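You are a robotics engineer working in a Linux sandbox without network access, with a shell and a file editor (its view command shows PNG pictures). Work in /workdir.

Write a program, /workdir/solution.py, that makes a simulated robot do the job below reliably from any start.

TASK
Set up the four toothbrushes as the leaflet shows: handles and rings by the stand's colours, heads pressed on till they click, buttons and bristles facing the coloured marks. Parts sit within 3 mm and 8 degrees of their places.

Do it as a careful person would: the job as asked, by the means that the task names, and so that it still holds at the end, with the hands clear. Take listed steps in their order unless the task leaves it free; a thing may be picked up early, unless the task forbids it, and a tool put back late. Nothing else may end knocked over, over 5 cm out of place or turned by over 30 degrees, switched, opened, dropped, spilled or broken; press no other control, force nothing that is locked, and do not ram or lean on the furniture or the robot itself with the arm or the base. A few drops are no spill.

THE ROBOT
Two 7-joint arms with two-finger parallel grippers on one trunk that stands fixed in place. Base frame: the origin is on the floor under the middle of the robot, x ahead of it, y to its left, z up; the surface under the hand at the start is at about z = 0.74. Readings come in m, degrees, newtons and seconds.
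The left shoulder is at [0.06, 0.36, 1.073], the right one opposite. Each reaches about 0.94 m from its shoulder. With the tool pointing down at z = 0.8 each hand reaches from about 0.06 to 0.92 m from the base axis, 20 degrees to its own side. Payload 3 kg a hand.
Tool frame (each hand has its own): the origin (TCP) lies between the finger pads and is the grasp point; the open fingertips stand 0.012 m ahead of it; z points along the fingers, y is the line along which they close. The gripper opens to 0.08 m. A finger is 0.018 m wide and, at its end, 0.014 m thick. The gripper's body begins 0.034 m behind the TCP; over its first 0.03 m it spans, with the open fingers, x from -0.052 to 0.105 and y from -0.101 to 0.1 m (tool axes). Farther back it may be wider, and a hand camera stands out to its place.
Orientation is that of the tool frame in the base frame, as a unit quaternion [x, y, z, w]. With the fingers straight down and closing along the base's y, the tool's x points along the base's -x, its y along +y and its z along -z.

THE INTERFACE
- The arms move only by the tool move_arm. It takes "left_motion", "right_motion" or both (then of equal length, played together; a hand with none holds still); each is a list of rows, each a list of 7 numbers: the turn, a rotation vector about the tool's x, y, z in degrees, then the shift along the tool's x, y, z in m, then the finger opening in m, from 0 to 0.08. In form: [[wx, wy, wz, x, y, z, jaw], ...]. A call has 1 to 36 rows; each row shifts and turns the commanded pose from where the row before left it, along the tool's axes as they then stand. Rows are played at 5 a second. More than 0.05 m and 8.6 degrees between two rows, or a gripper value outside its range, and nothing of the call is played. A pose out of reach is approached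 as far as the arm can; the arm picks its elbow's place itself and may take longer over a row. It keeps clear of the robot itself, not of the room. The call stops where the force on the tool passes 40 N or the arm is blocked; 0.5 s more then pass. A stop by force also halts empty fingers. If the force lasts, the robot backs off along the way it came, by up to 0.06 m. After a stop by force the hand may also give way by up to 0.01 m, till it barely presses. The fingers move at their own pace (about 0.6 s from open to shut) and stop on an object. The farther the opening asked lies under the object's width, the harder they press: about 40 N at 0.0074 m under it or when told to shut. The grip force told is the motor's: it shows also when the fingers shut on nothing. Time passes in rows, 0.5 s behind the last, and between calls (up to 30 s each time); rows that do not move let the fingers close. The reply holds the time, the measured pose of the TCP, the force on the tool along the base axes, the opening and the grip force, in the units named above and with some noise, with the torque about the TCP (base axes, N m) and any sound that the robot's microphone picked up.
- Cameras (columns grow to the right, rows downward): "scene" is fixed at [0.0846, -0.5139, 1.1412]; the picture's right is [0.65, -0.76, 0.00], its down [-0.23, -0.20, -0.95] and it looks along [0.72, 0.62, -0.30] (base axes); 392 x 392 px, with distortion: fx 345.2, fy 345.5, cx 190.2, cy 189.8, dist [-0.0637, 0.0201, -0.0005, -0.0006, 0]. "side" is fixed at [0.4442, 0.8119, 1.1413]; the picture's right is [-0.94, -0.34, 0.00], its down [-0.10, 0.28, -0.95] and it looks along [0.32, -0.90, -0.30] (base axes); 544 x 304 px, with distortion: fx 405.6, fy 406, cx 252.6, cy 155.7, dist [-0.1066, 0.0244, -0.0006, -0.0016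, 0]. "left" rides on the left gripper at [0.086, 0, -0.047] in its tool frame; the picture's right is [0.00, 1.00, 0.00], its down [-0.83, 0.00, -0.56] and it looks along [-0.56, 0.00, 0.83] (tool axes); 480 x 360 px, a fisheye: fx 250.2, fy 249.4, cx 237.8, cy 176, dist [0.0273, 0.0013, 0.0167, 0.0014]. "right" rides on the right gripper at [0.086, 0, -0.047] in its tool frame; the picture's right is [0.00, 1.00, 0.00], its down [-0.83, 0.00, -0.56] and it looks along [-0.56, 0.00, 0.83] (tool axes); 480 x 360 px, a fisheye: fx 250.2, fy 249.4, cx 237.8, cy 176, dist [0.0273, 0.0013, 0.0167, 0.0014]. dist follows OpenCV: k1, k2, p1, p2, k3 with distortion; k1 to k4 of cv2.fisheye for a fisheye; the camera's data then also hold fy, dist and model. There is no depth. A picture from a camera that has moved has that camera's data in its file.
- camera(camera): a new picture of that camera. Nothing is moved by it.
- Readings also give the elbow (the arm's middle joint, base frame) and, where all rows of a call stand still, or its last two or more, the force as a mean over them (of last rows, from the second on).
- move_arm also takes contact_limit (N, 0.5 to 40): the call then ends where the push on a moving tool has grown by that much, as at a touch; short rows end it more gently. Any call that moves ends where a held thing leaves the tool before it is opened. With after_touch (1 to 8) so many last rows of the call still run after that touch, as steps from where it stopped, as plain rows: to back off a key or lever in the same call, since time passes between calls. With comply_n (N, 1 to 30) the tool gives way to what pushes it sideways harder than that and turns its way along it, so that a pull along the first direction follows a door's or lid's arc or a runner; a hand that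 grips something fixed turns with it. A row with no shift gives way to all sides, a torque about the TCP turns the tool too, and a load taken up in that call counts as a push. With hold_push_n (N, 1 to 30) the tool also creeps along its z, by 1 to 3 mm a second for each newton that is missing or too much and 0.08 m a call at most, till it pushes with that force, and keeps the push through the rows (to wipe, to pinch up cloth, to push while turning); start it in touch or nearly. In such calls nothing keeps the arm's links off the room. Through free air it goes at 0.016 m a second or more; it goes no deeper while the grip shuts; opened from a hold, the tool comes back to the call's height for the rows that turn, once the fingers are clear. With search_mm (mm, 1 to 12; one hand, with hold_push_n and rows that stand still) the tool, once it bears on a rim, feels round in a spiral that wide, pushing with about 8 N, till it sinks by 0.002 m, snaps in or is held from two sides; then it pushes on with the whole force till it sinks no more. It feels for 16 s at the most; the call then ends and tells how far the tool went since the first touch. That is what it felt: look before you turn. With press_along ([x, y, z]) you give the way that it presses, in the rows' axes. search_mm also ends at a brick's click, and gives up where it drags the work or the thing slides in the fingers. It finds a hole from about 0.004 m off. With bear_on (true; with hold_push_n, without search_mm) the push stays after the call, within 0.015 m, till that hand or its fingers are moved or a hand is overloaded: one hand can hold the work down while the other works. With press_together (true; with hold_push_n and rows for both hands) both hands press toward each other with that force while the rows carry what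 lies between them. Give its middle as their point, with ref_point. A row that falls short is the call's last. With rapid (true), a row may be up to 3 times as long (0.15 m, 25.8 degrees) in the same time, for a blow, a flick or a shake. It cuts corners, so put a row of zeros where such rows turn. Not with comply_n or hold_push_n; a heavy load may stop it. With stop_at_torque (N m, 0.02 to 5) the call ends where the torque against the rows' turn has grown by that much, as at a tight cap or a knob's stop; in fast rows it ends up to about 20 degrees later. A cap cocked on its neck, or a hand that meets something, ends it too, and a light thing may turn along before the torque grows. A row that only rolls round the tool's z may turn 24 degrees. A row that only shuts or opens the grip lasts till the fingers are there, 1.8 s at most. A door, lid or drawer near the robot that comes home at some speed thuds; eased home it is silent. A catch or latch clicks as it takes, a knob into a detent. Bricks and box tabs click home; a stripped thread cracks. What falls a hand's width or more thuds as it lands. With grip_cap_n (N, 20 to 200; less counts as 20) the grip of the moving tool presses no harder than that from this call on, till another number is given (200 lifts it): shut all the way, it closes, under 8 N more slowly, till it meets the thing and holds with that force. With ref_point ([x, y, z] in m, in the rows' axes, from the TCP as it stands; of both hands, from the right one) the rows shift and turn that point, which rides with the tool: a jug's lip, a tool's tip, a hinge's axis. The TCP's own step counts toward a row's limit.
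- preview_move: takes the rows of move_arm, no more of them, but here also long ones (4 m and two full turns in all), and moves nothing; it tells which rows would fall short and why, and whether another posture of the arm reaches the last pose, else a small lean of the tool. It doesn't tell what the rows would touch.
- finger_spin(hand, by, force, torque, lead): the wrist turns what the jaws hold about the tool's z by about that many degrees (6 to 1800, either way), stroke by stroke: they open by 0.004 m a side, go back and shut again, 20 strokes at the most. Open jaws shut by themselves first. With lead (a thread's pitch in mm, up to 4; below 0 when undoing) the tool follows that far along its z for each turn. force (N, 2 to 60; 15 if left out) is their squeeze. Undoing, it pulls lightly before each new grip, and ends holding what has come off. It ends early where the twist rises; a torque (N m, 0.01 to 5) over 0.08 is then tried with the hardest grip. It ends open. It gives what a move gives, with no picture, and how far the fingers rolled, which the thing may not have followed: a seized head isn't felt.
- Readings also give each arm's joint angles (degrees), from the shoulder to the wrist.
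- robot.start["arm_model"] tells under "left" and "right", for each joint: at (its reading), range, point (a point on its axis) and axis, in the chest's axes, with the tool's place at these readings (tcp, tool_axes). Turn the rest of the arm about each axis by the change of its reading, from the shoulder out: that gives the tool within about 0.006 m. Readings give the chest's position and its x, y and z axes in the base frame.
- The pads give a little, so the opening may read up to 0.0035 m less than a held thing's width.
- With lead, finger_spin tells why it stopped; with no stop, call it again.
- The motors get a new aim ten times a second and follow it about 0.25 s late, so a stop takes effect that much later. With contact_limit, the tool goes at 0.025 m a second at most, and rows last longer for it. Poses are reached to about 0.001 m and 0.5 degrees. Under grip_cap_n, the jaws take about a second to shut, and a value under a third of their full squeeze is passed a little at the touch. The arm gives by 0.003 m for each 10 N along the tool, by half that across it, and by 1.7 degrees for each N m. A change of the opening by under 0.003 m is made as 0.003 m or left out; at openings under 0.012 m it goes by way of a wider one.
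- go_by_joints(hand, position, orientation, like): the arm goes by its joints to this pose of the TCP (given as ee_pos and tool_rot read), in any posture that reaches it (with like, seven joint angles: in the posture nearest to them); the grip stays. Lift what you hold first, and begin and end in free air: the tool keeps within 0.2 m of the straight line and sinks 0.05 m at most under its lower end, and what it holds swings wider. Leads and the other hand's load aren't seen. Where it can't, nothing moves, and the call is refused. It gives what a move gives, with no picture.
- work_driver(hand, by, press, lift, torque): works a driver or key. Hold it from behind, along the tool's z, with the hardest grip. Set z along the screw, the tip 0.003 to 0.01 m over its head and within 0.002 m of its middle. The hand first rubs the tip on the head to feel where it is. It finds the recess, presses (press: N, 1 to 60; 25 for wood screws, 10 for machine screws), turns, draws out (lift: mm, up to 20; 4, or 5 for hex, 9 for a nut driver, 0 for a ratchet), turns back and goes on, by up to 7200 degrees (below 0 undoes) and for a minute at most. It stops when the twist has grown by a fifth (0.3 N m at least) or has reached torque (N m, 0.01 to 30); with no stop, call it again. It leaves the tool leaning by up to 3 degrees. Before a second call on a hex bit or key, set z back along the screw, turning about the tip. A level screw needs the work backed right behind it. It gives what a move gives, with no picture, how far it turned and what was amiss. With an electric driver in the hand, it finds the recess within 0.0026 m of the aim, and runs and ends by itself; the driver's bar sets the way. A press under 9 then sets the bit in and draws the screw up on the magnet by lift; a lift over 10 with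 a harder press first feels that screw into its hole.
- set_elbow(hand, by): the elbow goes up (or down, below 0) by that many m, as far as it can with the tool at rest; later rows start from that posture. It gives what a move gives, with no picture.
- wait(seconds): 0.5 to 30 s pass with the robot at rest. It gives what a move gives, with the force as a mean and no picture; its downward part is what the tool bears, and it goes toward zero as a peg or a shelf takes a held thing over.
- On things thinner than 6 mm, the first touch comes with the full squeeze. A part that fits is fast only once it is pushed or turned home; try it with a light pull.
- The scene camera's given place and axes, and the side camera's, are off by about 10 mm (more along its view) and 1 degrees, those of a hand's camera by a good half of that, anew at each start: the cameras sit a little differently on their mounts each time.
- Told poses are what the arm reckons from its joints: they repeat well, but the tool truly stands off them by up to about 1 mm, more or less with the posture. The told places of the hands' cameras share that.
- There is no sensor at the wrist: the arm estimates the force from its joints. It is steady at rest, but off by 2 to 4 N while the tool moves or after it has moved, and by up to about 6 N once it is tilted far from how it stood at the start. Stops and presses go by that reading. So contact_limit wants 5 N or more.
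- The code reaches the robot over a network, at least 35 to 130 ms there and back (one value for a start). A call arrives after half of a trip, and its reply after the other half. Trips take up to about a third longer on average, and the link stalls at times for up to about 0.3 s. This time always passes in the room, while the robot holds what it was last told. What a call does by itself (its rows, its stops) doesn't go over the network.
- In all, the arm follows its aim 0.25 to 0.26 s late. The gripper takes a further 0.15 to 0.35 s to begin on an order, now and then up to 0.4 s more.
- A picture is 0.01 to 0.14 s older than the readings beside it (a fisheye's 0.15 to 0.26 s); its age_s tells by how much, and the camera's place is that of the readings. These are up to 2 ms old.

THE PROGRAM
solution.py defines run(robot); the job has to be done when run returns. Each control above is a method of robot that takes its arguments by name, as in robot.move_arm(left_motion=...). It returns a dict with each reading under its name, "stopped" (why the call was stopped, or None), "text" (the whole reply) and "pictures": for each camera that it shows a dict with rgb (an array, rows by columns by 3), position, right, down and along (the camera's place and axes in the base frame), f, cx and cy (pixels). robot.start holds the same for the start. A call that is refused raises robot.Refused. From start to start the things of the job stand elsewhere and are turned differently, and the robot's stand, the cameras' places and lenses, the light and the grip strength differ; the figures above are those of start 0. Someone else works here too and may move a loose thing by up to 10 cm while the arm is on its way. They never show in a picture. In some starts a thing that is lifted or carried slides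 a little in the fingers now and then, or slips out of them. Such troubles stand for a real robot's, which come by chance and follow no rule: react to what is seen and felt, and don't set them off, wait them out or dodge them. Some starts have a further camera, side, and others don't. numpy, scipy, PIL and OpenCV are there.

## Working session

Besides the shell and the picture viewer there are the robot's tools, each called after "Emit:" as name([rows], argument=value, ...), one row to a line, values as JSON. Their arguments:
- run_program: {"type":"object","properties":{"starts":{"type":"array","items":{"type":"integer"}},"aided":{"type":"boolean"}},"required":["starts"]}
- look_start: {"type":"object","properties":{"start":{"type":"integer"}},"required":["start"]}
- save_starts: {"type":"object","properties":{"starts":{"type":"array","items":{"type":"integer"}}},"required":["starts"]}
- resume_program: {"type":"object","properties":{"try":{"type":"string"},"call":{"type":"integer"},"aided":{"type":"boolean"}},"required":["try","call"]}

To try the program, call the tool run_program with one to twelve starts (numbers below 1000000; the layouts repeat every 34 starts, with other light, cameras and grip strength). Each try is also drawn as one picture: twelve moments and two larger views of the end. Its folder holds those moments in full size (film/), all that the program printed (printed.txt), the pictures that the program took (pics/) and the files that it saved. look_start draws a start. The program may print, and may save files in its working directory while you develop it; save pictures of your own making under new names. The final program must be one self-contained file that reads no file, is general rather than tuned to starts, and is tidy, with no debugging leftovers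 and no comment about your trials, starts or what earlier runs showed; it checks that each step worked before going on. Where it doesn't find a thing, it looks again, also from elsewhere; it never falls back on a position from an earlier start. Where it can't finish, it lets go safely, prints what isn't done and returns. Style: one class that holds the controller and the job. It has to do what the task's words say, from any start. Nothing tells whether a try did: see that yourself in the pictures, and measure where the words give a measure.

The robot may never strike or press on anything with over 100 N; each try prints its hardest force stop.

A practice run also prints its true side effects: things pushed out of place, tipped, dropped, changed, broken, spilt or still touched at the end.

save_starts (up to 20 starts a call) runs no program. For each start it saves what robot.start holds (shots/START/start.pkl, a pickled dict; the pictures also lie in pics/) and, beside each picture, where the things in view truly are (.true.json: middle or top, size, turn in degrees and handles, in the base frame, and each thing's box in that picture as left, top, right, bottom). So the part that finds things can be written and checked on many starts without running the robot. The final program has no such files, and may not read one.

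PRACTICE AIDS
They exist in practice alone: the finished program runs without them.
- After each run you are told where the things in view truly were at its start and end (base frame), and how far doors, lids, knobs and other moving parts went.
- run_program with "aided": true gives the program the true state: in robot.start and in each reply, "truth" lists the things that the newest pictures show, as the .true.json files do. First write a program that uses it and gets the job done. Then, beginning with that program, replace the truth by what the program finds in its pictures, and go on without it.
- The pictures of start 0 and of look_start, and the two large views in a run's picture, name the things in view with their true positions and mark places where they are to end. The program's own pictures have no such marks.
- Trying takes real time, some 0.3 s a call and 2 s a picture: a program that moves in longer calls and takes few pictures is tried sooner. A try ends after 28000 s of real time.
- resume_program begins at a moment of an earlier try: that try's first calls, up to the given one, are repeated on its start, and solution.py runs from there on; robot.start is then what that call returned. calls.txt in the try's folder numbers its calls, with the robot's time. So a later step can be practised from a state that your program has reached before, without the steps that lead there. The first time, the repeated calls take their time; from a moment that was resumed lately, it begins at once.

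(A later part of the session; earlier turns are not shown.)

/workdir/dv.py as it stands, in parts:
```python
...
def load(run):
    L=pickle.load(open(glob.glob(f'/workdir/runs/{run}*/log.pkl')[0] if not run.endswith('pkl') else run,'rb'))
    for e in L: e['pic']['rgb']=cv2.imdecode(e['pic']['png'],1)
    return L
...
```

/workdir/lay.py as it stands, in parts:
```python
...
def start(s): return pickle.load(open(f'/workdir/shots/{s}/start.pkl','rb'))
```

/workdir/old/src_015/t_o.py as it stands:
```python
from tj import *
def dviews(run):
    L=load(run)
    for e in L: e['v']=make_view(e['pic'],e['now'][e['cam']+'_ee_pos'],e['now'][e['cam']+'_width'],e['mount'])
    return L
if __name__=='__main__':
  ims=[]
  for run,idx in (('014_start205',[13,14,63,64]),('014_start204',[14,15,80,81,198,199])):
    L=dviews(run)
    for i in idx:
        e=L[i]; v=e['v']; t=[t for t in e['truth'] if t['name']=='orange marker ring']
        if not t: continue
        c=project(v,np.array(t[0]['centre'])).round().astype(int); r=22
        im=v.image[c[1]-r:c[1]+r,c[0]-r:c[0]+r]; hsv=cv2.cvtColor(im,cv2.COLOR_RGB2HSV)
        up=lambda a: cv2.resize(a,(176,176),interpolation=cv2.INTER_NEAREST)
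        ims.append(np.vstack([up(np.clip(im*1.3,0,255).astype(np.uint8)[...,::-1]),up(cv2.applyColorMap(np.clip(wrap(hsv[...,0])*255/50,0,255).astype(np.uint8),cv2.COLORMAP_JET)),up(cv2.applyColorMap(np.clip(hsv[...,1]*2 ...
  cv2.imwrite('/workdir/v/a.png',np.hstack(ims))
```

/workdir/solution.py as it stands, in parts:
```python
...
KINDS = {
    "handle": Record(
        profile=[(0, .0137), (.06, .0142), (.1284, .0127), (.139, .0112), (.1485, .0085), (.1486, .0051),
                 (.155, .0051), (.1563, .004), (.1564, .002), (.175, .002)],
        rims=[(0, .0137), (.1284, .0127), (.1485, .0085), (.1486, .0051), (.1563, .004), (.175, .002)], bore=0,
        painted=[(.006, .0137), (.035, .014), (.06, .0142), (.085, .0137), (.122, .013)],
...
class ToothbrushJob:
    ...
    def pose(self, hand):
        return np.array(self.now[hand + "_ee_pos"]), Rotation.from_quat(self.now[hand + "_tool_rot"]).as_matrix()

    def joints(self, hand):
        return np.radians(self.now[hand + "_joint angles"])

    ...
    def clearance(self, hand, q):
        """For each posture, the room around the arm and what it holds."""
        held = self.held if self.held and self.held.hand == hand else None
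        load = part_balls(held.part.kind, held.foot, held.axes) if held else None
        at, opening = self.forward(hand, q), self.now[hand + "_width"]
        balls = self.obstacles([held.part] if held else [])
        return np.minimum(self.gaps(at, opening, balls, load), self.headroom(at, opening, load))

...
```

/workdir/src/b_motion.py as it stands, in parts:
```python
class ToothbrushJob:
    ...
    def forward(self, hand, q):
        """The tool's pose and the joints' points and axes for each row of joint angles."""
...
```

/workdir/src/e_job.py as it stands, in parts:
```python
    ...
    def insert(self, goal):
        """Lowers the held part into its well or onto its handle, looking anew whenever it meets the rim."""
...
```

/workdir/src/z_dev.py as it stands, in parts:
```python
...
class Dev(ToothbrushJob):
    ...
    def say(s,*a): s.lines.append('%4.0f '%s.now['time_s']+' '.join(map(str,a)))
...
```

View /workdir/runs/032_start1009/film.png

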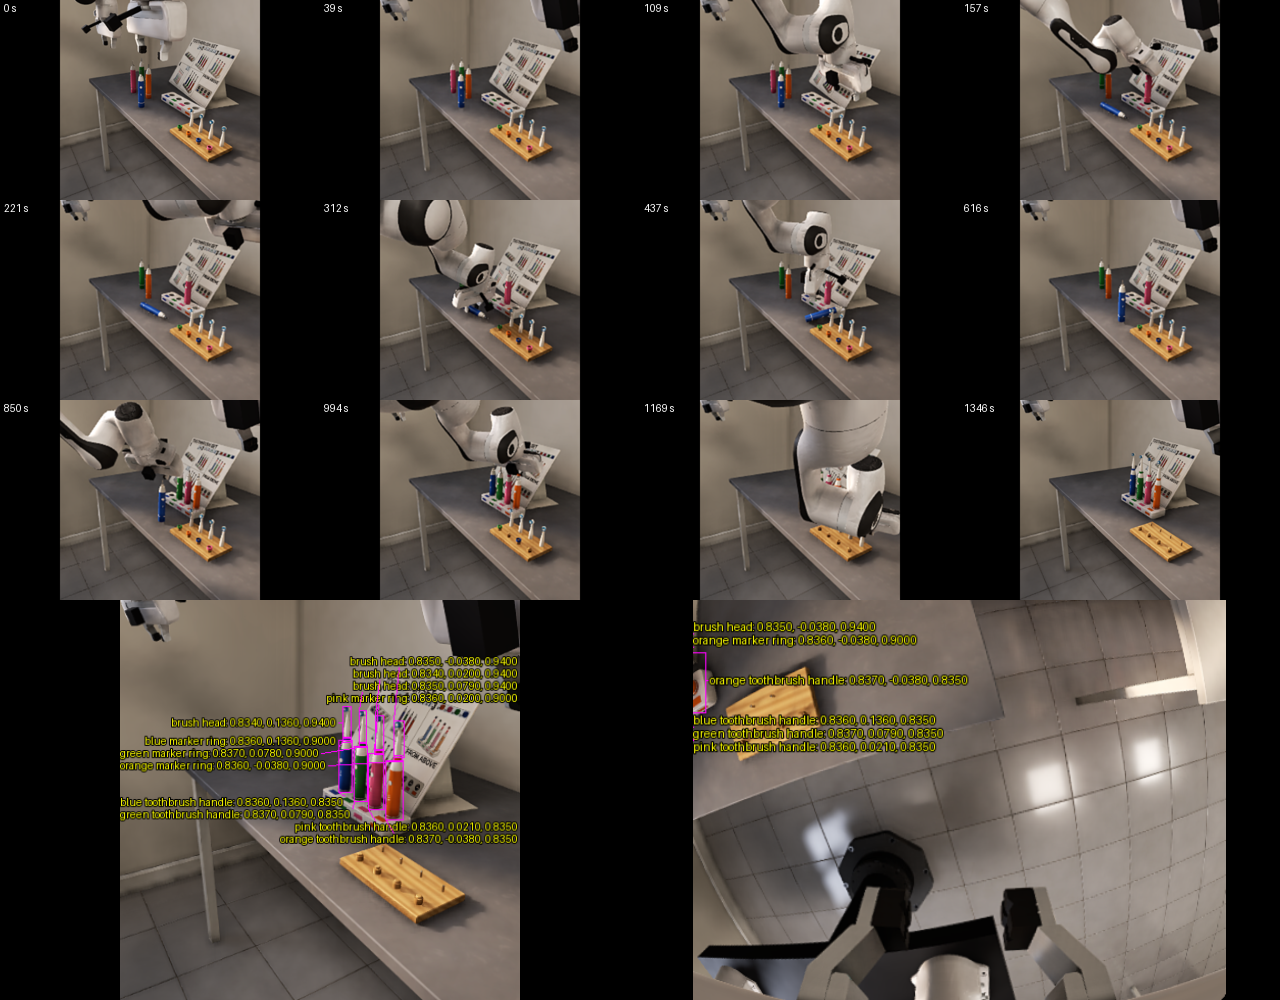

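View /workdir/runs/032_start1003/film.png

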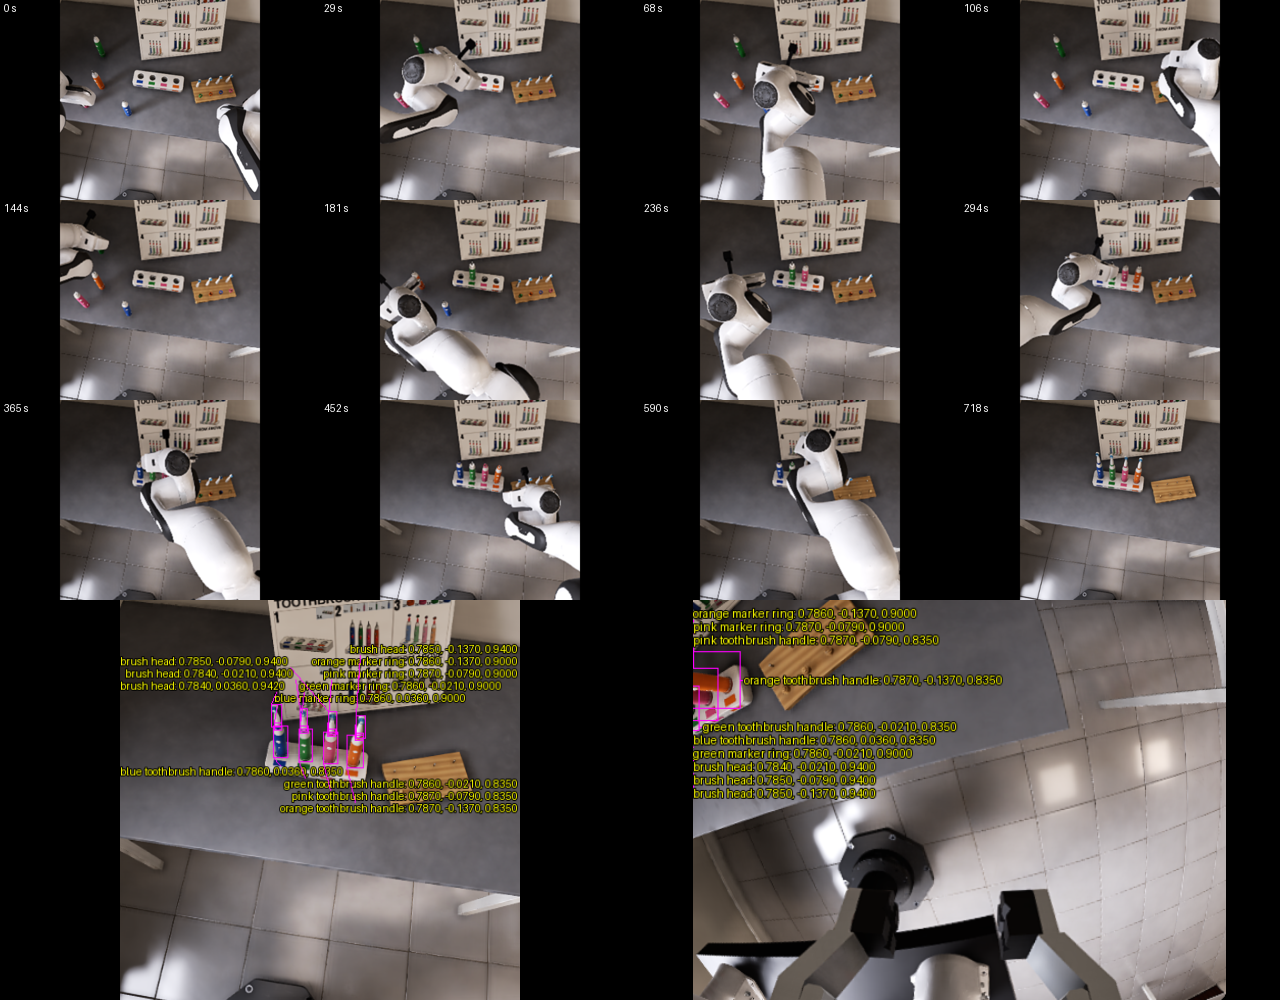

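```bash
cd /workdir && awk '$2>100 && $2<175' runs/032_start1009/calls.txt; ls runs/032_start1009/pics | head -60 | tr '\n' ' '; echo; cat src/z_dev.py | head -120
```

```text
54 109.1 s move_arm
55 111.6 s go_by_joints
56 114.4 s go_by_joints
57 115.5 s wait
58 115.7 s camera
59 116.9 s move_arm
60 118.0 s wait
61 118.2 s camera
62 119.2 s move_arm
63 122.4 s move_arm
64 123.5 s move_arm
65 124.5 s move_arm
66 125.5 s move_arm
67 126.6 s wait
68 126.8 s camera
69 127.7 s move_arm
70 128.9 s move_arm
71 130.8 s move_arm
72 131.9 s wait
73 132.1 s camera
74 139.2 s move_arm
75 148.1 s go_by_joints
76 150.9 s move_arm
77 152.1 s wait
78 152.2 s camera
79 153.4 s move_arm
80 154.6 s wait
81 154.8 s camera
82 155.8 s move_arm
83 157.0 s move_arm
84 157.9 s move_arm
85 158.7 s move_arm
86 161.2 s move_arm
87 162.3 s wait
88 162.5 s camera
89 163.9 s move_arm
90 165.9 s move_arm
91 167.1 s wait
92 167.2 s camera
93 170.2 s move_arm
94 171.9 s move_arm
000_left.json 000_left.png 000_right.json 000_right.png 000_scene.json 000_scene.png 000_side.json 000_side.png 008_left.json 008_left.png 012_left.json 012_left.png 016_left.json 016_left.png 019_left.json 019_left.png 023_left.json 023_left.png 027_left.json 027_left.png 030_left.json 030_left.png 036_right.json 036_right.png 039_right.json 039_right.png 043_right.json 043_right.png 046_right.json 046_right.png 050_right.json 050_right.png 054_right.json 054_right.png 057_right.json 057_right.png 061_right.json 061_right.png 064_right.json 064_right.png 071_left.json 071_left.png 074_left.json 074_left.png 082_left.json 082_left.png 088_left.json 088_left.png 095_left.json 095_left.png 098_left.json 098_left.png 106_left.json 106_left.png 111_left.json 111_left.png 118_left.json 118_left.png 125_left.json 125_left.png 


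import pickle, traceback
np.set_printoptions(suppress=True,linewidth=200,legacy='1.25')
class Dev(ToothbrushJob):
    log=[]; lines=[]; tag='survey'; T=None; hand='left'
    def say(s,*a): s.lines.append('%4.0f '%s.now['time_s']+' '.join(map(str,a)))
    def look(s,hand):
        s.now=s.robot.wait(seconds=.5); s.hand=hand
        L=s.robot.camera(camera=hand); P=dict(L['pictures'][hand]); P['png']=cv2.imencode('.png',P.pop('rgb'))[1]; s.T=L.get('truth')
        import sys; tag=sys._getframe(1).f_code.co_name
        s.log.append(dict(tag=tag,cam=hand,pic=P,truth=s.T,mount=s.mount[hand].copy(),now={k:v for k,v in s.now.items() if k not in('pictures','truth','text')},
            state=pickle.dumps((s.stand,s.board,s.parts,s.held))))
        return make_view(L['pictures'][hand], s.now[hand + "_ee_pos"], s.now[hand + "_width"], s.mount[hand])
    def play(s,hand,rows,**o):
        r=super().play(hand,rows,**o); s.heard(); return r
    def heard(s):
        for l in s.now['text'].split('\n'):
            if l.startswith(('heard','out of')) or (l.startswith('stopped') and 'force on the tool changed' not in l): s.say('   !!',l[:150])
    def err(s,part,foot,axes):
        if not s.T: return ''
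        n={'handle':f'{part.colour} toothbrush handle','ring':f'{part.colour} marker ring','head':'brush head'}[part.kind]
        T=[t for t in s.T if t['name']==n]
        if not T: return 'unseen'
        c=foot+axes@[.0017*(part.kind=='head'),0,KINDS[part.kind].length/2]
        t=min(T,key=lambda t:np.linalg.norm(t['centre']-c))
        return 'err %s'%((c-t['centre'])*1e3).round(1).tolist()+('' if part.kind=='ring' else ' yaw%+.0f'%wrap(heading(axes[:,0])-t['yaw']+90))+(' TILT %s'%t['tilt'] if t['tilt'] else '')
    def note(s,tag,*a):
        n=len(s.log)-1; h=s.hand; L=s.now
        if tag in('examine','hold','host'):
            p,f=a[:2]
            if not f.support: return s.say(' ',n,tag,'NO FIT')
            d=Rotation.from_matrix(f.axes@p.axes.T).as_rotvec(degrees=True)
            s.say(' ',n,tag,'sup %.2f'%f.support,'d',((f.foot-p.foot)*1e3).round(1).tolist(),'rot',d.round(1).tolist() if abs(d).max()>.3 else '',s.err(p,f.foot,f.axes),[round(x.support,2) for x in a[2]] if tag=='hold' and f.support<.6 else '')
        elif tag=='well': s.say(' ',n,tag,a[1] and ('sup %.2f'%a[1].support,((a[1].top-s.stand.top)*1e3).round(1).tolist()))
        elif tag=='locate':
            p,f,fs=a
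            if fs: s.say(' ',n,'locate',p.colour,p.kind,len(fs),'%.2f'%f.score,*((f.foot.round(3).tolist(),'sup %.2f'%f.support,'hd %.0f up %.2f'%(heading(f.axes[:,0]),f.axes[2,2])) if f.score else ()))
        elif tag=='button': s.say('    button',a[1],'%.2f'%a[2])
        elif tag=='move':
            m=a[0]; g=m.goal; s.hand=m.hand; s.say('MOVE',m.part.colour,m.part.kind,m.hand,'tilt %.0f az %.0f h %.4f'%(np.degrees(np.arctan2(m.R[2,0],-m.R[2,2])),wrap(heading(m.R[:,1])+90),m.height),*(('turn %.0f'%wrap(heading(g.axes[:,0])-heading(m.part.axes[:,0])),'seat' if g.is_seat else 'spare','inplace'*bool(g.in_place)) if g else ('RESCUE open %.3f cost %.1f up %.2f'%(m.opening,m.cost,m.part.axes[2,2]),)),m.part.foot.round(3).tolist())
        elif tag=='set down': s.say('  setdown',a[1].foot.round(3).tolist(),'up %.2f cost %.1f'%(a[1].axes[2,2],a[1].cost))
        elif tag=='let go': s.say('  letgo',a[0].foot.round(4).tolist(),'up %.2f'%a[0].axes[2,2],'z',L[h+'_ee_pos'][2],'F',L[h+'_force'],'w',L[h+'_width'])
        elif tag in('shut','down','nudged','press','eased'): s.say('  ',tag,*[(np.round(np.array(x)*1e3,1).tolist() if tag in('down','nudged') else x) for x in a[1:]],'z',L[h+'_ee_pos'][2],'F',L[h+'_force'],'w',L[h+'_width'],*(('q',[round(v) for v in L[h+'_joint angles']]) if tag in('shut','down') else ()))
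        else: s.say(tag,*a)
    def report(s,tag):
        if s.stand: s.say(tag,' '.join('%s%s:%s'%(p.colour[0],p.kind[:2],'?' if p.foot is None else '%s/%.0f'%(((p.foot-s.seat(p))*1e3).round(1).tolist(),wrap(heading(p.axes[:,0])-heading(s.stand.axes[:,0]))*(p.kind!='ring'))) for p in s.parts if p.foot is None or s.is_seated(p)))
    def inspect(s): super().inspect(); s.report('INSPECT')
    def survey(s): super().survey(); s.report('SURVEY')
    def pick(s,m):
        super().pick(m)
        k=m.part.kind; s.count[k]=s.count.get(k,0)+bool(m.goal and not m.goal.in_place)
        if k in DROPS and s.count[k]==s.when[k] and k not in s.dropped:
            s.dropped.add(k); h=m.hand; p,R=s.pose(h); u=s.rng.uniform()
            if u>.4:
                g=s.tool_for(m.goal)[0]; f=s.rng.uniform(.1,.9); top=max(p[2],(g[2]+.06 if k!='handle' else 1.07) if f>.5 else p[2]+s.rng.uniform(.02,.1))
                for top in np.arange(top,1.15,.02):
                    to=np.r_[(p+f*(g-p))[:2],top]; q,ok=s.inverse(h,np.linspace(np.r_[p[:2],top],to,8),R)
                    if ok.all() and s.clearance(h,q).min()>.012:
                        s.glide(h,np.r_[p[:2],top]); s.glide(h,to); break
            s.say('DROP',k,s.pose(h)[0].round(3).tolist()); s.set_jaw(h,.05); s.now=s.robot.wait(seconds=1); s.heard()
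            s.now['text']+=' left the tool'; s.check_hold()
DROPS=__DROPS__
def run(robot):
    J=Dev(robot); J.rng=np.random.default_rng(int(abs(robot.start['left_ee_pos'][0]*1e4+robot.start['right_ee_pos'][1]*1e7))); J.count={}; J.dropped=set(); J.when={k:J.rng.integers(1,5) for k in KINDS}
    try: J.run()
    except Exception: J.say(traceback.format_exc()); print('CRASH')
    pickle.dump(J.log,open('log.pkl','wb')); open('dev.txt','w').write('\n'.join(J.lines).replace(', ',' ')+'\n')
    print('moves',sum('MOVE' in l for l in J.lines),[l[5:70] for l in J.lines if 'TROUBLE' in l])
```

```bash
cd /workdir && python -c "
import cv2,numpy as np,json
d='runs/032_start1009/pics/'
n=['064_right','071_left','074_left','082_left','088_left','095_left']
im=[cv2.imread(d+x+'.png') for x in n]
cv2.imwrite('/tmp/m1009.png',np.vstack([np.hstack(im[:3]),np.hstack(im[3:])]))
for x in n: 
    j=json.load(open(d+x+'.json')); print(x,{k:j[k] for k in j if k in('position','along','right')})
"
```

```text
064_right {'position': [0.7831, -0.2078, 0.9914], 'right': [-0.0832, -0.9965, 0.0018], 'along': [-0.345, 0.0271, -0.9382]}
071_left {'position': [0.7191, 0.3303, 1.0362], 'right': [-0.5163, -0.8564, 0.002], 'along': [0.0856, -0.054, -0.9949]}
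074_left {'position': [0.7512, 0.3123, 1.0358], 'right': [-0.5163, -0.8564, 0.0021], 'along': [0.0857, -0.0542, -0.9948]}
082_left {'position': [0.7517, 0.3114, 0.9646], 'right': [-0.5156, -0.8567, -0.0025], 'along': [0.0838, -0.0475, -0.9954]}
088_left {'position': [0.75, 0.3134, 0.9963], 'right': [-0.5161, -0.8565, 0.0059], 'along': [0.0866, -0.059, -0.9945]}
095_left {'position': [0.8347, 0.0212, 1.0141], 'right': [-0.0655, -0.9978, 0.0011], 'along': [0.1027, -0.0078, -0.9947]}
```

View /tmp/m1009.png

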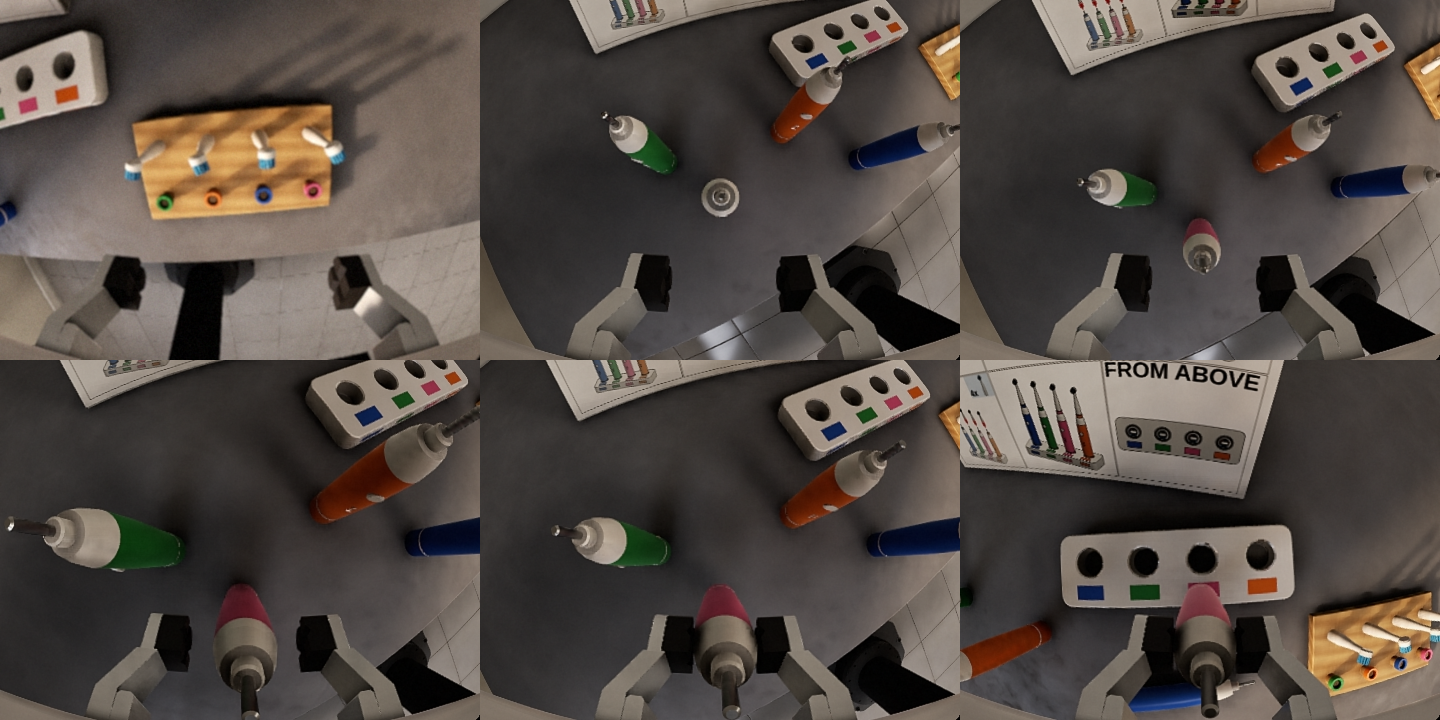

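```bash
cd /workdir && cat mk.sh && cat > src/z_way.py <<'EOF'

class Spy:
    def __init__(s,r): s.r=r; s.start=r.start; s.Refused=r.Refused; s.J=None
    def __getattr__(s,n): return getattr(s.r,n)
    def go_by_joints(s,**k):
        import time
        J=s.J; h=k['hand']; q0=np.degrees(J.joints(h)); p0=J.pose(h)[0]
        t0=s.r.wait(seconds=.5)['time_s'] if J.held else J.now['time_s']
        out=s.r.go_by_joints(**k)
        q1=np.array(out[h+'_joint angles'])
        J.say('   GO',h,'dt %.1f'%(out['time_s']-t0),p0.round(3).tolist(),'->',np.round(k['position'],3).tolist(),'q0',q0.round(1).tolist(),'like',np.round(k['like'],1).tolist(),'q1',q1.round(1).tolist(),
              'clear planned %.3f real %.3f'%(J.clearance(h,np.radians(np.linspace(q0,k['like'],200))).min(),J.clearance(h,np.radians(np.linspace(q0,q1,200))).min()))
        if J.held: J.say('      ',out['text'][:300].replace('\n',' | ')); s.n=getattr(s,'n',0)+1; pickle.dump((J.stand,J.board,J.leaflet,J.parts,J.held,q0,k,q1,J.now[h+'_width'],s.start['arm_model']),open('way%d.pkl'%s.n,'wb'))
        return out
class Short(Dev):
    def put(s,g):
        super().put(g); raise KeyboardInterrupt
def run(robot):
    S=Spy(robot); J=Short(S); S.J=J; J.rng=np.random.default_rng(0); J.count={}; J.dropped=set(); J.when={k:9 for k in KINDS}
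    try: J.run()
    except KeyboardInterrupt: pass
    except Exception: J.say(traceback.format_exc()); print('CRASH')
    pickle.dump(J.log,open('log.pkl','wb')); open('dev.txt','w').write('\n'.join(J.lines).replace(', ',' ')+'\n')
EOF
./mk.sh "z_dev.py z_way.py" "" && tail -5 solution.py
```

```text
#!/bin/bash
cd /workdir/src
cat a_head.py <(echo) a_see.py <(echo; echo; echo) b_motion.py <(echo) c_plan.py <(echo) d_look.py e_job.py $1 | sed "s/__DROPS__/'$2'.split()/" > ../solution.py
[ -z "$1" ] && python - <<'PY'
import re
s=open('/workdir/solution.py').read()
s=re.sub(r'^ *self\.note\(.*\n','',s,flags=re.M)
s=re.sub(r'\n{4,}','\n\n\n',s); s=re.sub(r'\n\n\n(    )',r'\n\n\1',s)
open('/workdir/solution.py','w').write(s.rstrip('\n')+'\n')
PY
python -m pyflakes ../solution.py 2>/dev/null; python -m py_compile ../solution.py
    S=Spy(robot); J=Short(S); S.J=J; J.rng=np.random.default_rng(0); J.count={}; J.dropped=set(); J.when={k:9 for k in KINDS}
    try: J.run()
    except KeyboardInterrupt: pass
    except Exception: J.say(traceback.format_exc()); print('CRASH')
    pickle.dump(J.log,open('log.pkl','wb')); open('dev.txt','w').write('\n'.join(J.lines).replace(', ',' ')+'\n')
```

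Emit:
run_program(starts=[1009], aided=true)

```text
start 1009: the program ran to its end; ended at 175 s after 85 calls; force stops 0; side effects: tb handle pink is still touched; picture: runs/033_start1009/film.png
truly, at the start (base frame, m): blue toothbrush handle middle [0.67, 0.149, 0.828], turned -31.0 degrees; blue marker ring middle [0.682, -0.225, 0.768], turned -90.0 degrees; green toothbrush handle middle [0.79, 0.364, 0.828], turned -137.0 degrees; green marker ring middle [0.681, -0.125, 0.768], turned -90.0 degrees; pink toothbrush handle middle [0.721, 0.331, 0.828], turned -116.0 degrees; pink marker ring middle [0.682, -0.275, 0.768], turned -90.0 degrees; orange toothbrush handle middle [0.752, 0.223, 0.828], turned -135.0 degrees; orange marker ring middle [0.682, -0.175, 0.768], turned -90.0 degrees; brush head middle [0.736, -0.124, 0.79], turned -110.0 degrees; brush head middle [0.736, -0.175, 0.79], turned -75.0 degrees; brush head middle [0.736, -0.225, 0.79], turned -90.0 degrees; brush head middle [0.737, -0.275, 0.79], turned -60.0 degrees; brush head board middle [0.71, -0.2, 0.754], turned -90.0 degrees; toothbrush charging stand middle [0.828, 0.05, 0.755], turned -90.0 degrees
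truly, at the end (base frame, m): blue toothbrush handle middle [0.67, 0.149, 0.828], turned -31.0 degrees; blue marker ring middle [0.682, -0.225, 0.768], turned -90.0 degrees; green toothbrush handle middle [0.79, 0.364, 0.828], turned -137.0 degrees; green marker ring middle [0.681, -0.125, 0.768], turned -90.0 degrees; pink toothbrush handle middle [0.709, 0.065, 1.127], turned -89.0 degrees; pink marker ring middle [0.682, -0.275, 0.768], turned -90.0 degrees; orange toothbrush handle middle [0.752, 0.223, 0.828], turned -135.0 degrees; orange marker ring middle [0.682, -0.175, 0.768], turned -90.0 degrees; brush head middle [0.736, -0.124, 0.79], turned -110.0 degrees; brush head middle [0.736, -0.175, 0.79], turned -75.0 degrees; brush head middle [0.736, -0.225, 0.79], turned -90.0 degrees; brush head middle [0.737, -0.275, 0.79], turned -60.0 degrees; toothbrush charging stand middle [0.828, 0.05, 0.755], turned -90.0 degrees
CRASH
```

```bash
cd /workdir && grep -n -A60 "MOVE" runs/033_start1009/dev.txt | cut -c1-330; awk '$2>130' runs/033_start1009/calls.txt; ls runs/033_start1009
```

```text
54: 110 MOVE pink handle left tilt 40 az -31 h 0.1330 turn 27 seat  [0.72 0.33 0.74]
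55- 130    GO right dt 3.2 [0.81 -0.049 0.91] -> [0.52 -0.5 1.12] q0 [26.5 53.3 -4.7 64.2 -3.8 50.1 -148.8] like [-16.3 -23.3 -0.7 141.9 0.7 41.4 -182.4] q1 [-13.3 -23.3 -3.6 141.9 -1.3 41.4 -181.0] clear planned 0.096 real 0.096
56- 134    GO left dt 2.8 [0.521 0.5 1.12] -> [0.689 0.349 0.945] q0 [-13.9 -23.3 -3.0 141.9 -0.9 41.3 -181.2] like [-61.7 34.4 57.7 130.2 -24.5 0.3 -203.3] q1 [-62.1 35.1 57.8 129.6 -28.3 0.9 -200.2] clear planned 0.038 real 0.037
57- 138   19 examine sup 0.90 d [1.2 0.5 0.0] rot  err [0.2 -0.2 -0.5] yaw-1 
58- 141   20 examine sup 0.82 d [-0.3 0.1 0.0] rot  err [-0.1 -0.1 -0.5] yaw-1 
59- 149   21 examine sup 0.81 d [0.0 0.1 0.0] rot  err [-0.1 0.0 -0.5] yaw-1 
60- 152    shut z 0.8729 F [0.3 0.3 -1.5] w 0.025 q [-45 44 40 120 -41 -5 -189]
61- 154   22 hold sup 0.80 d [-0.3 -1.6 0.1] rot [-0.8 0.2 0.0] err [0.3 0.3 0.3] yaw-1 
62- 166    GO left dt 4.6 [0.621 0.335 0.965] -> [0.709 0.065 1.173] q0 [-78.7 30.0 70.3 141.3 -45.2 -1.4 -184.1] like [57.0 11.7 -33.4 104.6 -16.9 29.4 -145.9] q1 [53.9 11.4 -30.0 104.5 -18.0 29.6 -145.4] clear planned 0.028 real 0.028
63- 166        time_s: 174.6 | left_ee_pos: [0.7088 0.0647 1.172] | left_tool_rot: [0.94 -0.037 0.34 0.006] | left_force: [0.6 0.9 -3.9] | left_wrist_torque: [-0.23 -0.1 -0.19] | left_width: 0.025 | left_grasp_force: 33.7 | left_joint angles: [53.9 11.4 -30.0 104.5 -18.0 29.6 -145.4] | left_elbow: [0.1708 0.2769 
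64- 166 Traceback (most recent call last):
65-  File "solution.py" line 1838 in run
66-    try: J.run()
67-         ~~~~~^^
68-  File "solution.py" line 1737 in run
69-    self.work()
70-    ~~~~~~~~~^^
71-  File "solution.py" line 1726 in work
72-    self.put(move.goal)
73-    ~~~~~~~~^^^^^^^^^^^
74-  File "solution.py" line 1835 in put
75-    super().put(g); raise KeyboardInterrupt
76-    ~~~~~~~~~~~^^^
77-  File "solution.py" line 1561 in put
78-    self.insert(goal)
79-    ~~~~~~~~~~~^^^^^^
80-  File "solution.py" line 1588 in insert
81-    rise = self.hover(hand *self.tool_for(goal) shape.depth + 0.02)
82-  File "solution.py" line 1482 in hover
83-    self.travel(hand above + back * behind R)
84-    ~~~~~~~~~~~^^^^^^^^^^^^^^^^^^^^^^^^^^^^^^^^
85-  File "solution.py" line 824 in travel
86-    self.swing(hand p R)
87-    ~~~~~~~~~~^^^^^^^^^^^^
88-  File "solution.py" line 854 in swing
89-    self.now = self.robot.go_by_joints(hand=hand position=end.p.tolist() like=np.degrees(end.q).tolist(),
90-               ~~~~~~~~~~~~~~~~~~~~~~~^^^^^^^^^^^^^^^^^^^^^^^^^^^^^^^^^^^^^^^^^^^^^^^^^^^^^^^^^^^^^^^^^^^^^
91-                                       orientation=Rotation.from_matrix(end.R).as_quat().tolist())
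92-                                       ^^^^^^^^^^^^^^^^^^^^^^^^^^^^^^^^^^^^^^^^^^^^^^^^^^^^^^^^^^^
93-  File "solution.py" line 1831 in go_by_joints
94-    if J.held: J.say('      ',out['text'][:300].replace('\n',' | ')); s.n=getattr(s,'n',0)+1; pickle.dump((J.stand,J.board,J.leaflet,J.parts,J.held,q0,k,q1,J.now[h+'_width'],s.start['arm_model']),open('way%d.pkl'%s.n,'wb'))
95-                                                                          ~~~~~~~~~~~~~~~~^~
96-TypeError: unsupported operand type(s) for +: 'function' and 'int'
97-
63 130.3 s move_arm
64 133.5 s go_by_joints
65 136.3 s go_by_joints
66 137.5 s wait
67 137.7 s camera
68 139.7 s move_arm
69 140.8 s wait
70 141.0 s camera
71 142.0 s move_arm
72 145.3 s move_arm
73 146.3 s move_arm
74 147.2 s move_arm
75 148.2 s move_arm
76 149.4 s wait
77 149.5 s camera
78 151.5 s move_arm
79 153.3 s move_arm
80 154.5 s wait
81 154.7 s camera
82 161.1 s move_arm
83 166.0 s move_arm
84 170.0 s wait
85 174.6 s go_by_joints
calls.txt
dev.txt
film
film.png
log.pkl
pics
printed.txt
solution.py
```

```bash
cd /workdir && cat > solution.py <<'EOF'
import numpy as np
def run(robot):
    s=robot.wait(seconds=.5)
    for k in ('time_s','left_ee_pos','left_tool_rot','left_joint angles','left_elbow','left_width'): print(k,s[k])
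    r=robot.camera(camera='scene')
    for t in r.get('truth',[]):
        if 'blue toothbrush' in t['name']: print(t)
EOF
```

```text
(no output)
```

Emit:
resume_program(try="032_start1009", call=74, aided=true)

```text
start 1009: the program ran to its end; ended at 141 s after 2 calls; force stops 0; side effects: tb handle pink is still touched; picture: runs/034_start1009/film.png
truly, at the start (base frame, m): blue toothbrush handle middle [0.67, 0.149, 0.828], turned -31.0 degrees; blue marker ring middle [0.682, -0.225, 0.768], turned -90.0 degrees; green toothbrush handle middle [0.79, 0.364, 0.828], turned -137.0 degrees; green marker ring middle [0.681, -0.125, 0.768], turned -90.0 degrees; pink toothbrush handle middle [0.721, 0.331, 0.828], turned -116.0 degrees; pink marker ring middle [0.682, -0.275, 0.768], turned -90.0 degrees; orange toothbrush handle middle [0.752, 0.223, 0.828], turned -135.0 degrees; orange marker ring middle [0.682, -0.175, 0.768], turned -90.0 degrees; brush head middle [0.736, -0.124, 0.79], turned -110.0 degrees; brush head middle [0.736, -0.175, 0.79], turned -75.0 degrees; brush head middle [0.736, -0.225, 0.79], turned -90.0 degrees; brush head middle [0.737, -0.275, 0.79], turned -60.0 degrees; brush head board middle [0.71, -0.2, 0.754], turned -90.0 degrees; toothbrush charging stand middle [0.828, 0.05, 0.755], turned -90.0 degrees
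truly, at the end (base frame, m): blue toothbrush handle middle [0.67, 0.149, 0.828], turned -31.0 degrees; blue marker ring middle [0.682, -0.225, 0.768], turned -90.0 degrees; green toothbrush handle middle [0.79, 0.364, 0.828], turned -137.0 degrees; green marker ring middle [0.681, -0.125, 0.768], turned -90.0 degrees; pink toothbrush handle middle [0.68, 0.332, 0.959], turned -116.0 degrees; pink marker ring middle [0.682, -0.275, 0.768], turned -90.0 degrees; orange toothbrush handle middle [0.752, 0.223, 0.828], turned -135.0 degrees; orange marker ring middle [0.682, -0.175, 0.768], turned -90.0 degrees; brush head middle [0.736, -0.124, 0.79], turned -110.0 degrees; brush head middle [0.736, -0.175, 0.79], turned -75.0 degrees; brush head middle [0.736, -0.225, 0.79], turned -90.0 degrees; brush head middle [0.737, -0.275, 0.79], turned -60.0 degrees; toothbrush charging stand middle [0.828, 0.05, 0.755], turned -90.0 degrees; leaflet middle [1.038, 0.156, 0.873], turned -102.0 degrees
time_s 140.4
left_ee_pos [0.6804, 0.3323, 1.0054]
left_tool_rot [0.905, -0.251, 0.331, 0.093]
left_joint angles [-74.5, 34.4, 72.6, 130.4, -37.6, 8.4, -189.6]
left_elbow [0.1889, 0.531, 1.3199]
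left_width 0.0248
{'name': 'blue toothbrush handle', 'centre': [0.67, 0.149, 0.828], 'size': [0.028, 0.028, 0.175], 'yaw': -31.0, 'tilt': 0, 'foot_top_z': [0.74, 0.915]}
```

Emit:
resume_program(try="032_start1009", call=75, aided=true)

```text
start 1009: the program ran to its end; ended at 148 s after 2 calls; force stops 0; side effects: tb handle pink is still touched; picture: runs/035_start1009/film.png
truly, at the start (base frame, m): blue toothbrush handle middle [0.67, 0.149, 0.828], turned -31.0 degrees; blue marker ring middle [0.682, -0.225, 0.768], turned -90.0 degrees; green toothbrush handle middle [0.79, 0.364, 0.828], turned -137.0 degrees; green marker ring middle [0.681, -0.125, 0.768], turned -90.0 degrees; pink toothbrush handle middle [0.721, 0.331, 0.828], turned -116.0 degrees; pink marker ring middle [0.682, -0.275, 0.768], turned -90.0 degrees; orange toothbrush handle middle [0.752, 0.223, 0.828], turned -135.0 degrees; orange marker ring middle [0.682, -0.175, 0.768], turned -90.0 degrees; brush head middle [0.736, -0.124, 0.79], turned -110.0 degrees; brush head middle [0.736, -0.175, 0.79], turned -75.0 degrees; brush head middle [0.736, -0.225, 0.79], turned -90.0 degrees; brush head middle [0.737, -0.275, 0.79], turned -60.0 degrees; brush head board middle [0.71, -0.2, 0.754], turned -90.0 degrees; toothbrush charging stand middle [0.828, 0.05, 0.755], turned -90.0 degrees
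truly, at the end (base frame, m): blue toothbrush handle middle [0.654, 0.14, 0.828], turned -24.0 degrees; blue marker ring middle [0.682, -0.225, 0.768], turned -90.0 degrees; green toothbrush handle middle [0.79, 0.364, 0.828], turned -137.0 degrees; green marker ring middle [0.681, -0.125, 0.768], turned -90.0 degrees; pink toothbrush handle middle [0.709, 0.064, 1.127], turned -89.0 degrees; pink marker ring middle [0.682, -0.275, 0.768], turned -90.0 degrees; orange toothbrush handle middle [0.703, 0.092, 0.754], turned 20.0 degrees; orange marker ring middle [0.682, -0.175, 0.768], turned -90.0 degrees; brush head middle [0.736, -0.124, 0.79], turned -110.0 degrees; brush head middle [0.736, -0.175, 0.79], turned -75.0 degrees; brush head middle [0.736, -0.225, 0.79], turned -90.0 degrees; brush head middle [0.737, -0.275, 0.79], turned -60.0 degrees; toothbrush charging stand middle [0.828, 0.05, 0.755], turned -90.0 degrees
time_s 147.9
left_ee_pos [0.7088, 0.0641, 1.1735]
left_tool_rot [0.939, -0.033, 0.343, 0.014]
left_joint angles [52.3, 11.1, -28.4, 104.8, -18.1, 28.8, -144.8]
left_elbow [0.1718, 0.2801, 1.369]
left_width 0.0248
{'name': 'blue toothbrush handle', 'centre': [0.654, 0.14, 0.828], 'size': [0.028, 0.028, 0.175], 'yaw': -24.0, 'tilt': 0, 'foot_top_z': [0.74, 0.915]}
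```

View /workdir/runs/035_start1009/film.png

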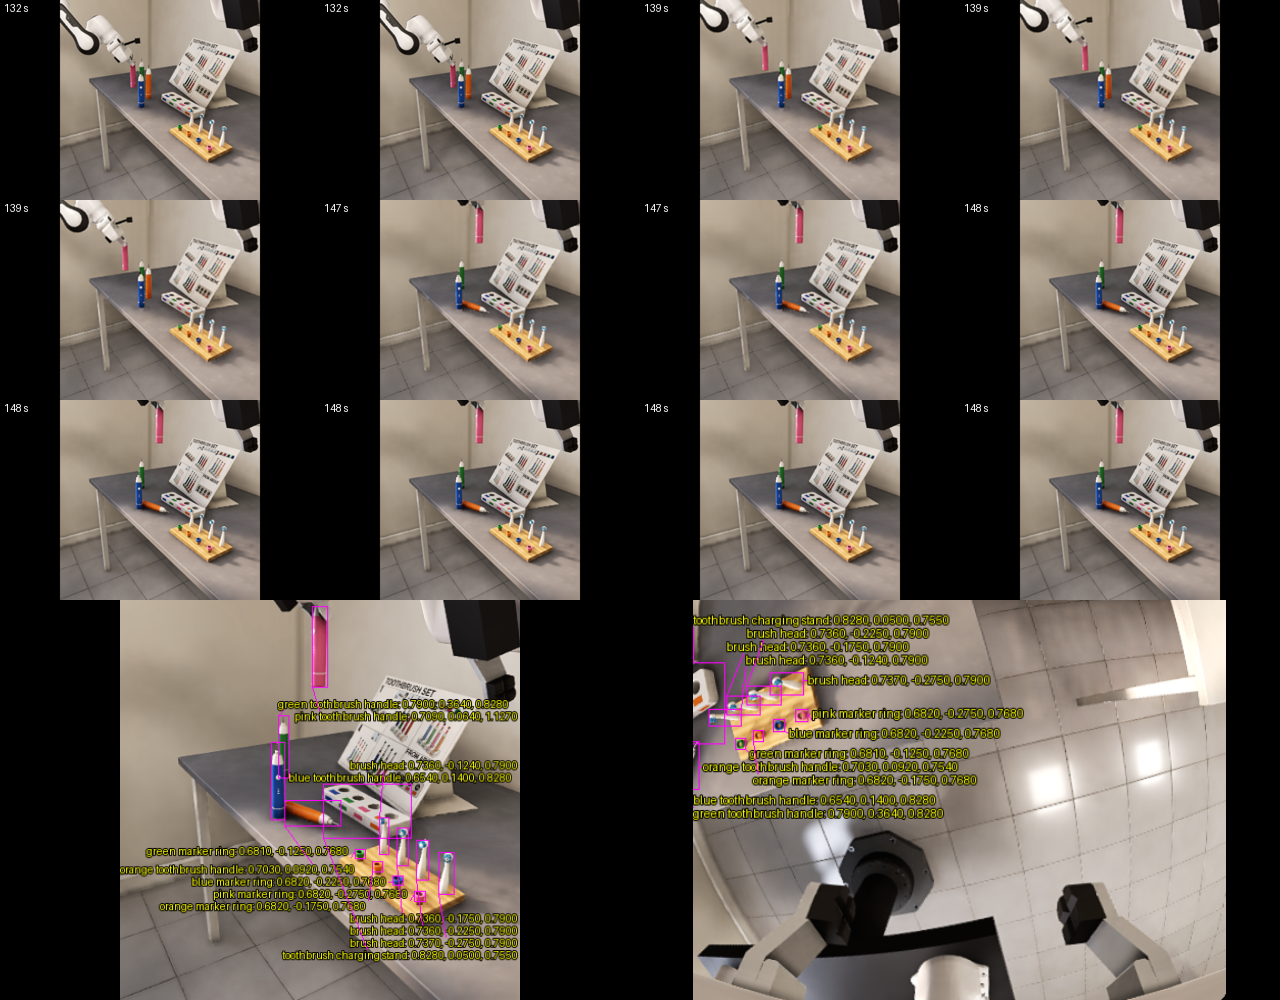

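```bash
cd /workdir && ./mk.sh && ls shots | head -3; cat src/t_st.py; cat runs/035_start1009/calls.txt | tail -5
```

```text
0
1
10
from t_o import *
def state(run,i):
    L=dviews(run); J=Off(); J.stand,J.board,J.parts,J.held=pickle.loads(L[i]['state']); J.held=None
    J.leaflet=find_leaflet(J.sights([L[k]['v'] for k in range(14)])); J.inspected=set(KINDS); J.inspect=lambda:None
    return J
def get(J,n): return next(p for p in J.parts if label(p)==n)
def why(self,part,balls):
    shape, upright, along = KINDS[part.kind], is_upright(part), part.axes[:, 2]
    turns = np.arange(0, 360, 15) if upright else np.add.outer((0, 180), (0,-25,25,-50,50)).ravel()
    height, turn, tilt = np.transpose(list(product(shape.holds, turns, (-45,-30,-15, 0, 20, 35, 45, 50, 65))))
    R = tool_axes(heading(along) + turn, tilt); p = self.grasp_point(part, height, 0, R)
    skew = np.arcsin(np.abs(R[:, :, 1] @ along)); radius = np.interp(height - 0.009, *np.transpose(shape.profile))
    opening = 2 * radius / np.cos(skew) + 0.022 * np.tan(skew) + 0.012
    bite = part.foot[2] + height * along[2] - p[:, 2] + tip_drop(R); own=part_balls(part.kind, part.foot, part.axes)
    for hand in HANDS:
        at,cost=self.postures(hand,p,R); g=self.gaps(at,opening,balls); g2=self.gaps(at,opening,own); hr=self.headroom(at,opening)
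        ok=np.isfinite(cost)&(bite>0); k=ok&(hr>.0005)&(g2>.0015)
        print('  ',hand,'reach',np.isfinite(cost).sum(),'bite',ok.sum(),'room',(ok&(hr>.0005)).sum(),'own',k.sum(),'all',(k&(g>.0015)).sum(),[(height[i],int(turn[i]),int(tilt[i]),round(g[i],4)) for i in np.flatnonzero(k)[np.argsort(-g[k])[:4]]])
if __name__=='__main__':
  for run,i,n in [('022_start223',170,'blue ring'),('022_start225',153,'orange ring'),('022_start224',54,'pink handle'),('022_start226',52,'green handle')]:
    J=state(run,i); p=get(J,n); print(run,p.foot,p.axes[:,2],'leaflet',J.leaflet and J.leaflet.top)
    why(J,p,J.obstacles([p]))
    movable=[o for o in J.parts if o is not p and o.foot is not None and (o.kind=='handle' or not J.is_seated(o)) and all(r.kind=='ring' for r in J.riders(o))]
    balls=J.obstacles([p,*movable,*chain(*map(J.riders,movable))]); ms=J.odd_grasps(p,balls,movable)
    print('  clearing',len(ms),[([label(h) for h in m.hindrances],round(m.cost,1)) for m in ms[:6]], {label(h):bool(J.rescue(h)) for m in ms[:6] for h in m.hindrances})
    why(J,p,balls)
73 132.1 s camera
74 139.2 s move_arm
75 146.8 s go_by_joints
76 147.9 s wait
77 148.0 s camera
```

```bash
cd /workdir/src && cat t_o.py | head -40; cat > /tmp/p1.py <<'EOF'
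import sys; sys.path.insert(0,'/workdir/src'); sys.path.insert(0,'/workdir')
import pickle, numpy as np
np.set_printoptions(suppress=True,linewidth=200,precision=3)
import solution as S
from types import SimpleNamespace as NS
st=pickle.load(open('/workdir/shots/0/start.pkl','rb'))
J=S.ToothbrushJob(NS(start=st,Refused=Exception))
q0=np.radians([-74.5,34.4,72.6,130.4,-37.6,8.4,-189.6]); q1=np.radians([52.3,11.1,-28.4,104.8,-18.1,28.8,-144.8])
at=J.forward('left',np.linspace(q0,q1,13))
R0=at.R[0]; foot=np.array([0,0,-.133])@R0
for p,R,e in zip(at.p,at.R,at.points[:,3]): print(p,'foot',p+R@foot,'elbow',e)
print(np.degrees(J.arms['left'].limits))
EOF
cd /workdir && timeout 100 python /tmp/p1.py
```

```text
from tj import *
class Lazy(dict):
    def __missing__(e,k):
        e['pic']['rgb']=cv2.imdecode(e['pic']['png'],1)
        e['v']=make_view(e['pic'],e['now'][e['cam']+'_ee_pos'],e['now'][e['cam']+'_width'],e['mount']); return e['v']
def dviews(run):
    return [Lazy(e) for e in pickle.load(open(glob.glob(f'/workdir/runs/{run}*/log.pkl')[0],'rb'))]
[0.681 0.333 1.006] foot [0.681 0.333 0.873] elbow [0.189 0.531 1.32 ]
[0.685 0.312 0.973] foot [0.673 0.314 0.84 ] elbow [0.215 0.507 1.32 ]
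[0.688 0.293 0.948] foot [0.667 0.3   0.817] elbow [0.235 0.48  1.322]
[0.692 0.277 0.933] foot [0.664 0.288 0.803] elbow [0.248 0.451 1.324]
[0.698 0.261 0.928] foot [0.666 0.277 0.8  ] elbow [0.256 0.422 1.327]
[0.705 0.244 0.932] foot [0.672 0.264 0.805] elbow [0.258 0.394 1.33 ]
[0.712 0.225 0.947] foot [0.68  0.248 0.82 ] elbow [0.255 0.367 1.335]
[0.719 0.203 0.97 ] foot [0.691 0.227 0.843] elbow [0.248 0.342 1.34 ]
[0.725 0.178 1.001] foot [0.701 0.201 0.873] elbow [0.236 0.321 1.345]
[0.727 0.15  1.039] foot [0.709 0.171 0.909] elbow [0.222 0.304 1.351]
[0.726 0.121 1.081] foot [0.713 0.137 0.95 ] elbow [0.206 0.291 1.357]
[0.719 0.092 1.126] foot [0.714 0.101 0.994] elbow [0.189 0.283 1.363]
[0.709 0.064 1.173] foot [0.709 0.064 1.04 ] elbow [0.172 0.28  1.369]
[[-164.  164.]
 [ -99.   99.]
 [-164.  164.]
 [   6.  174.]
 [-164.  164.]
 [ -33.  179.]
 [-209.  119.]]
```

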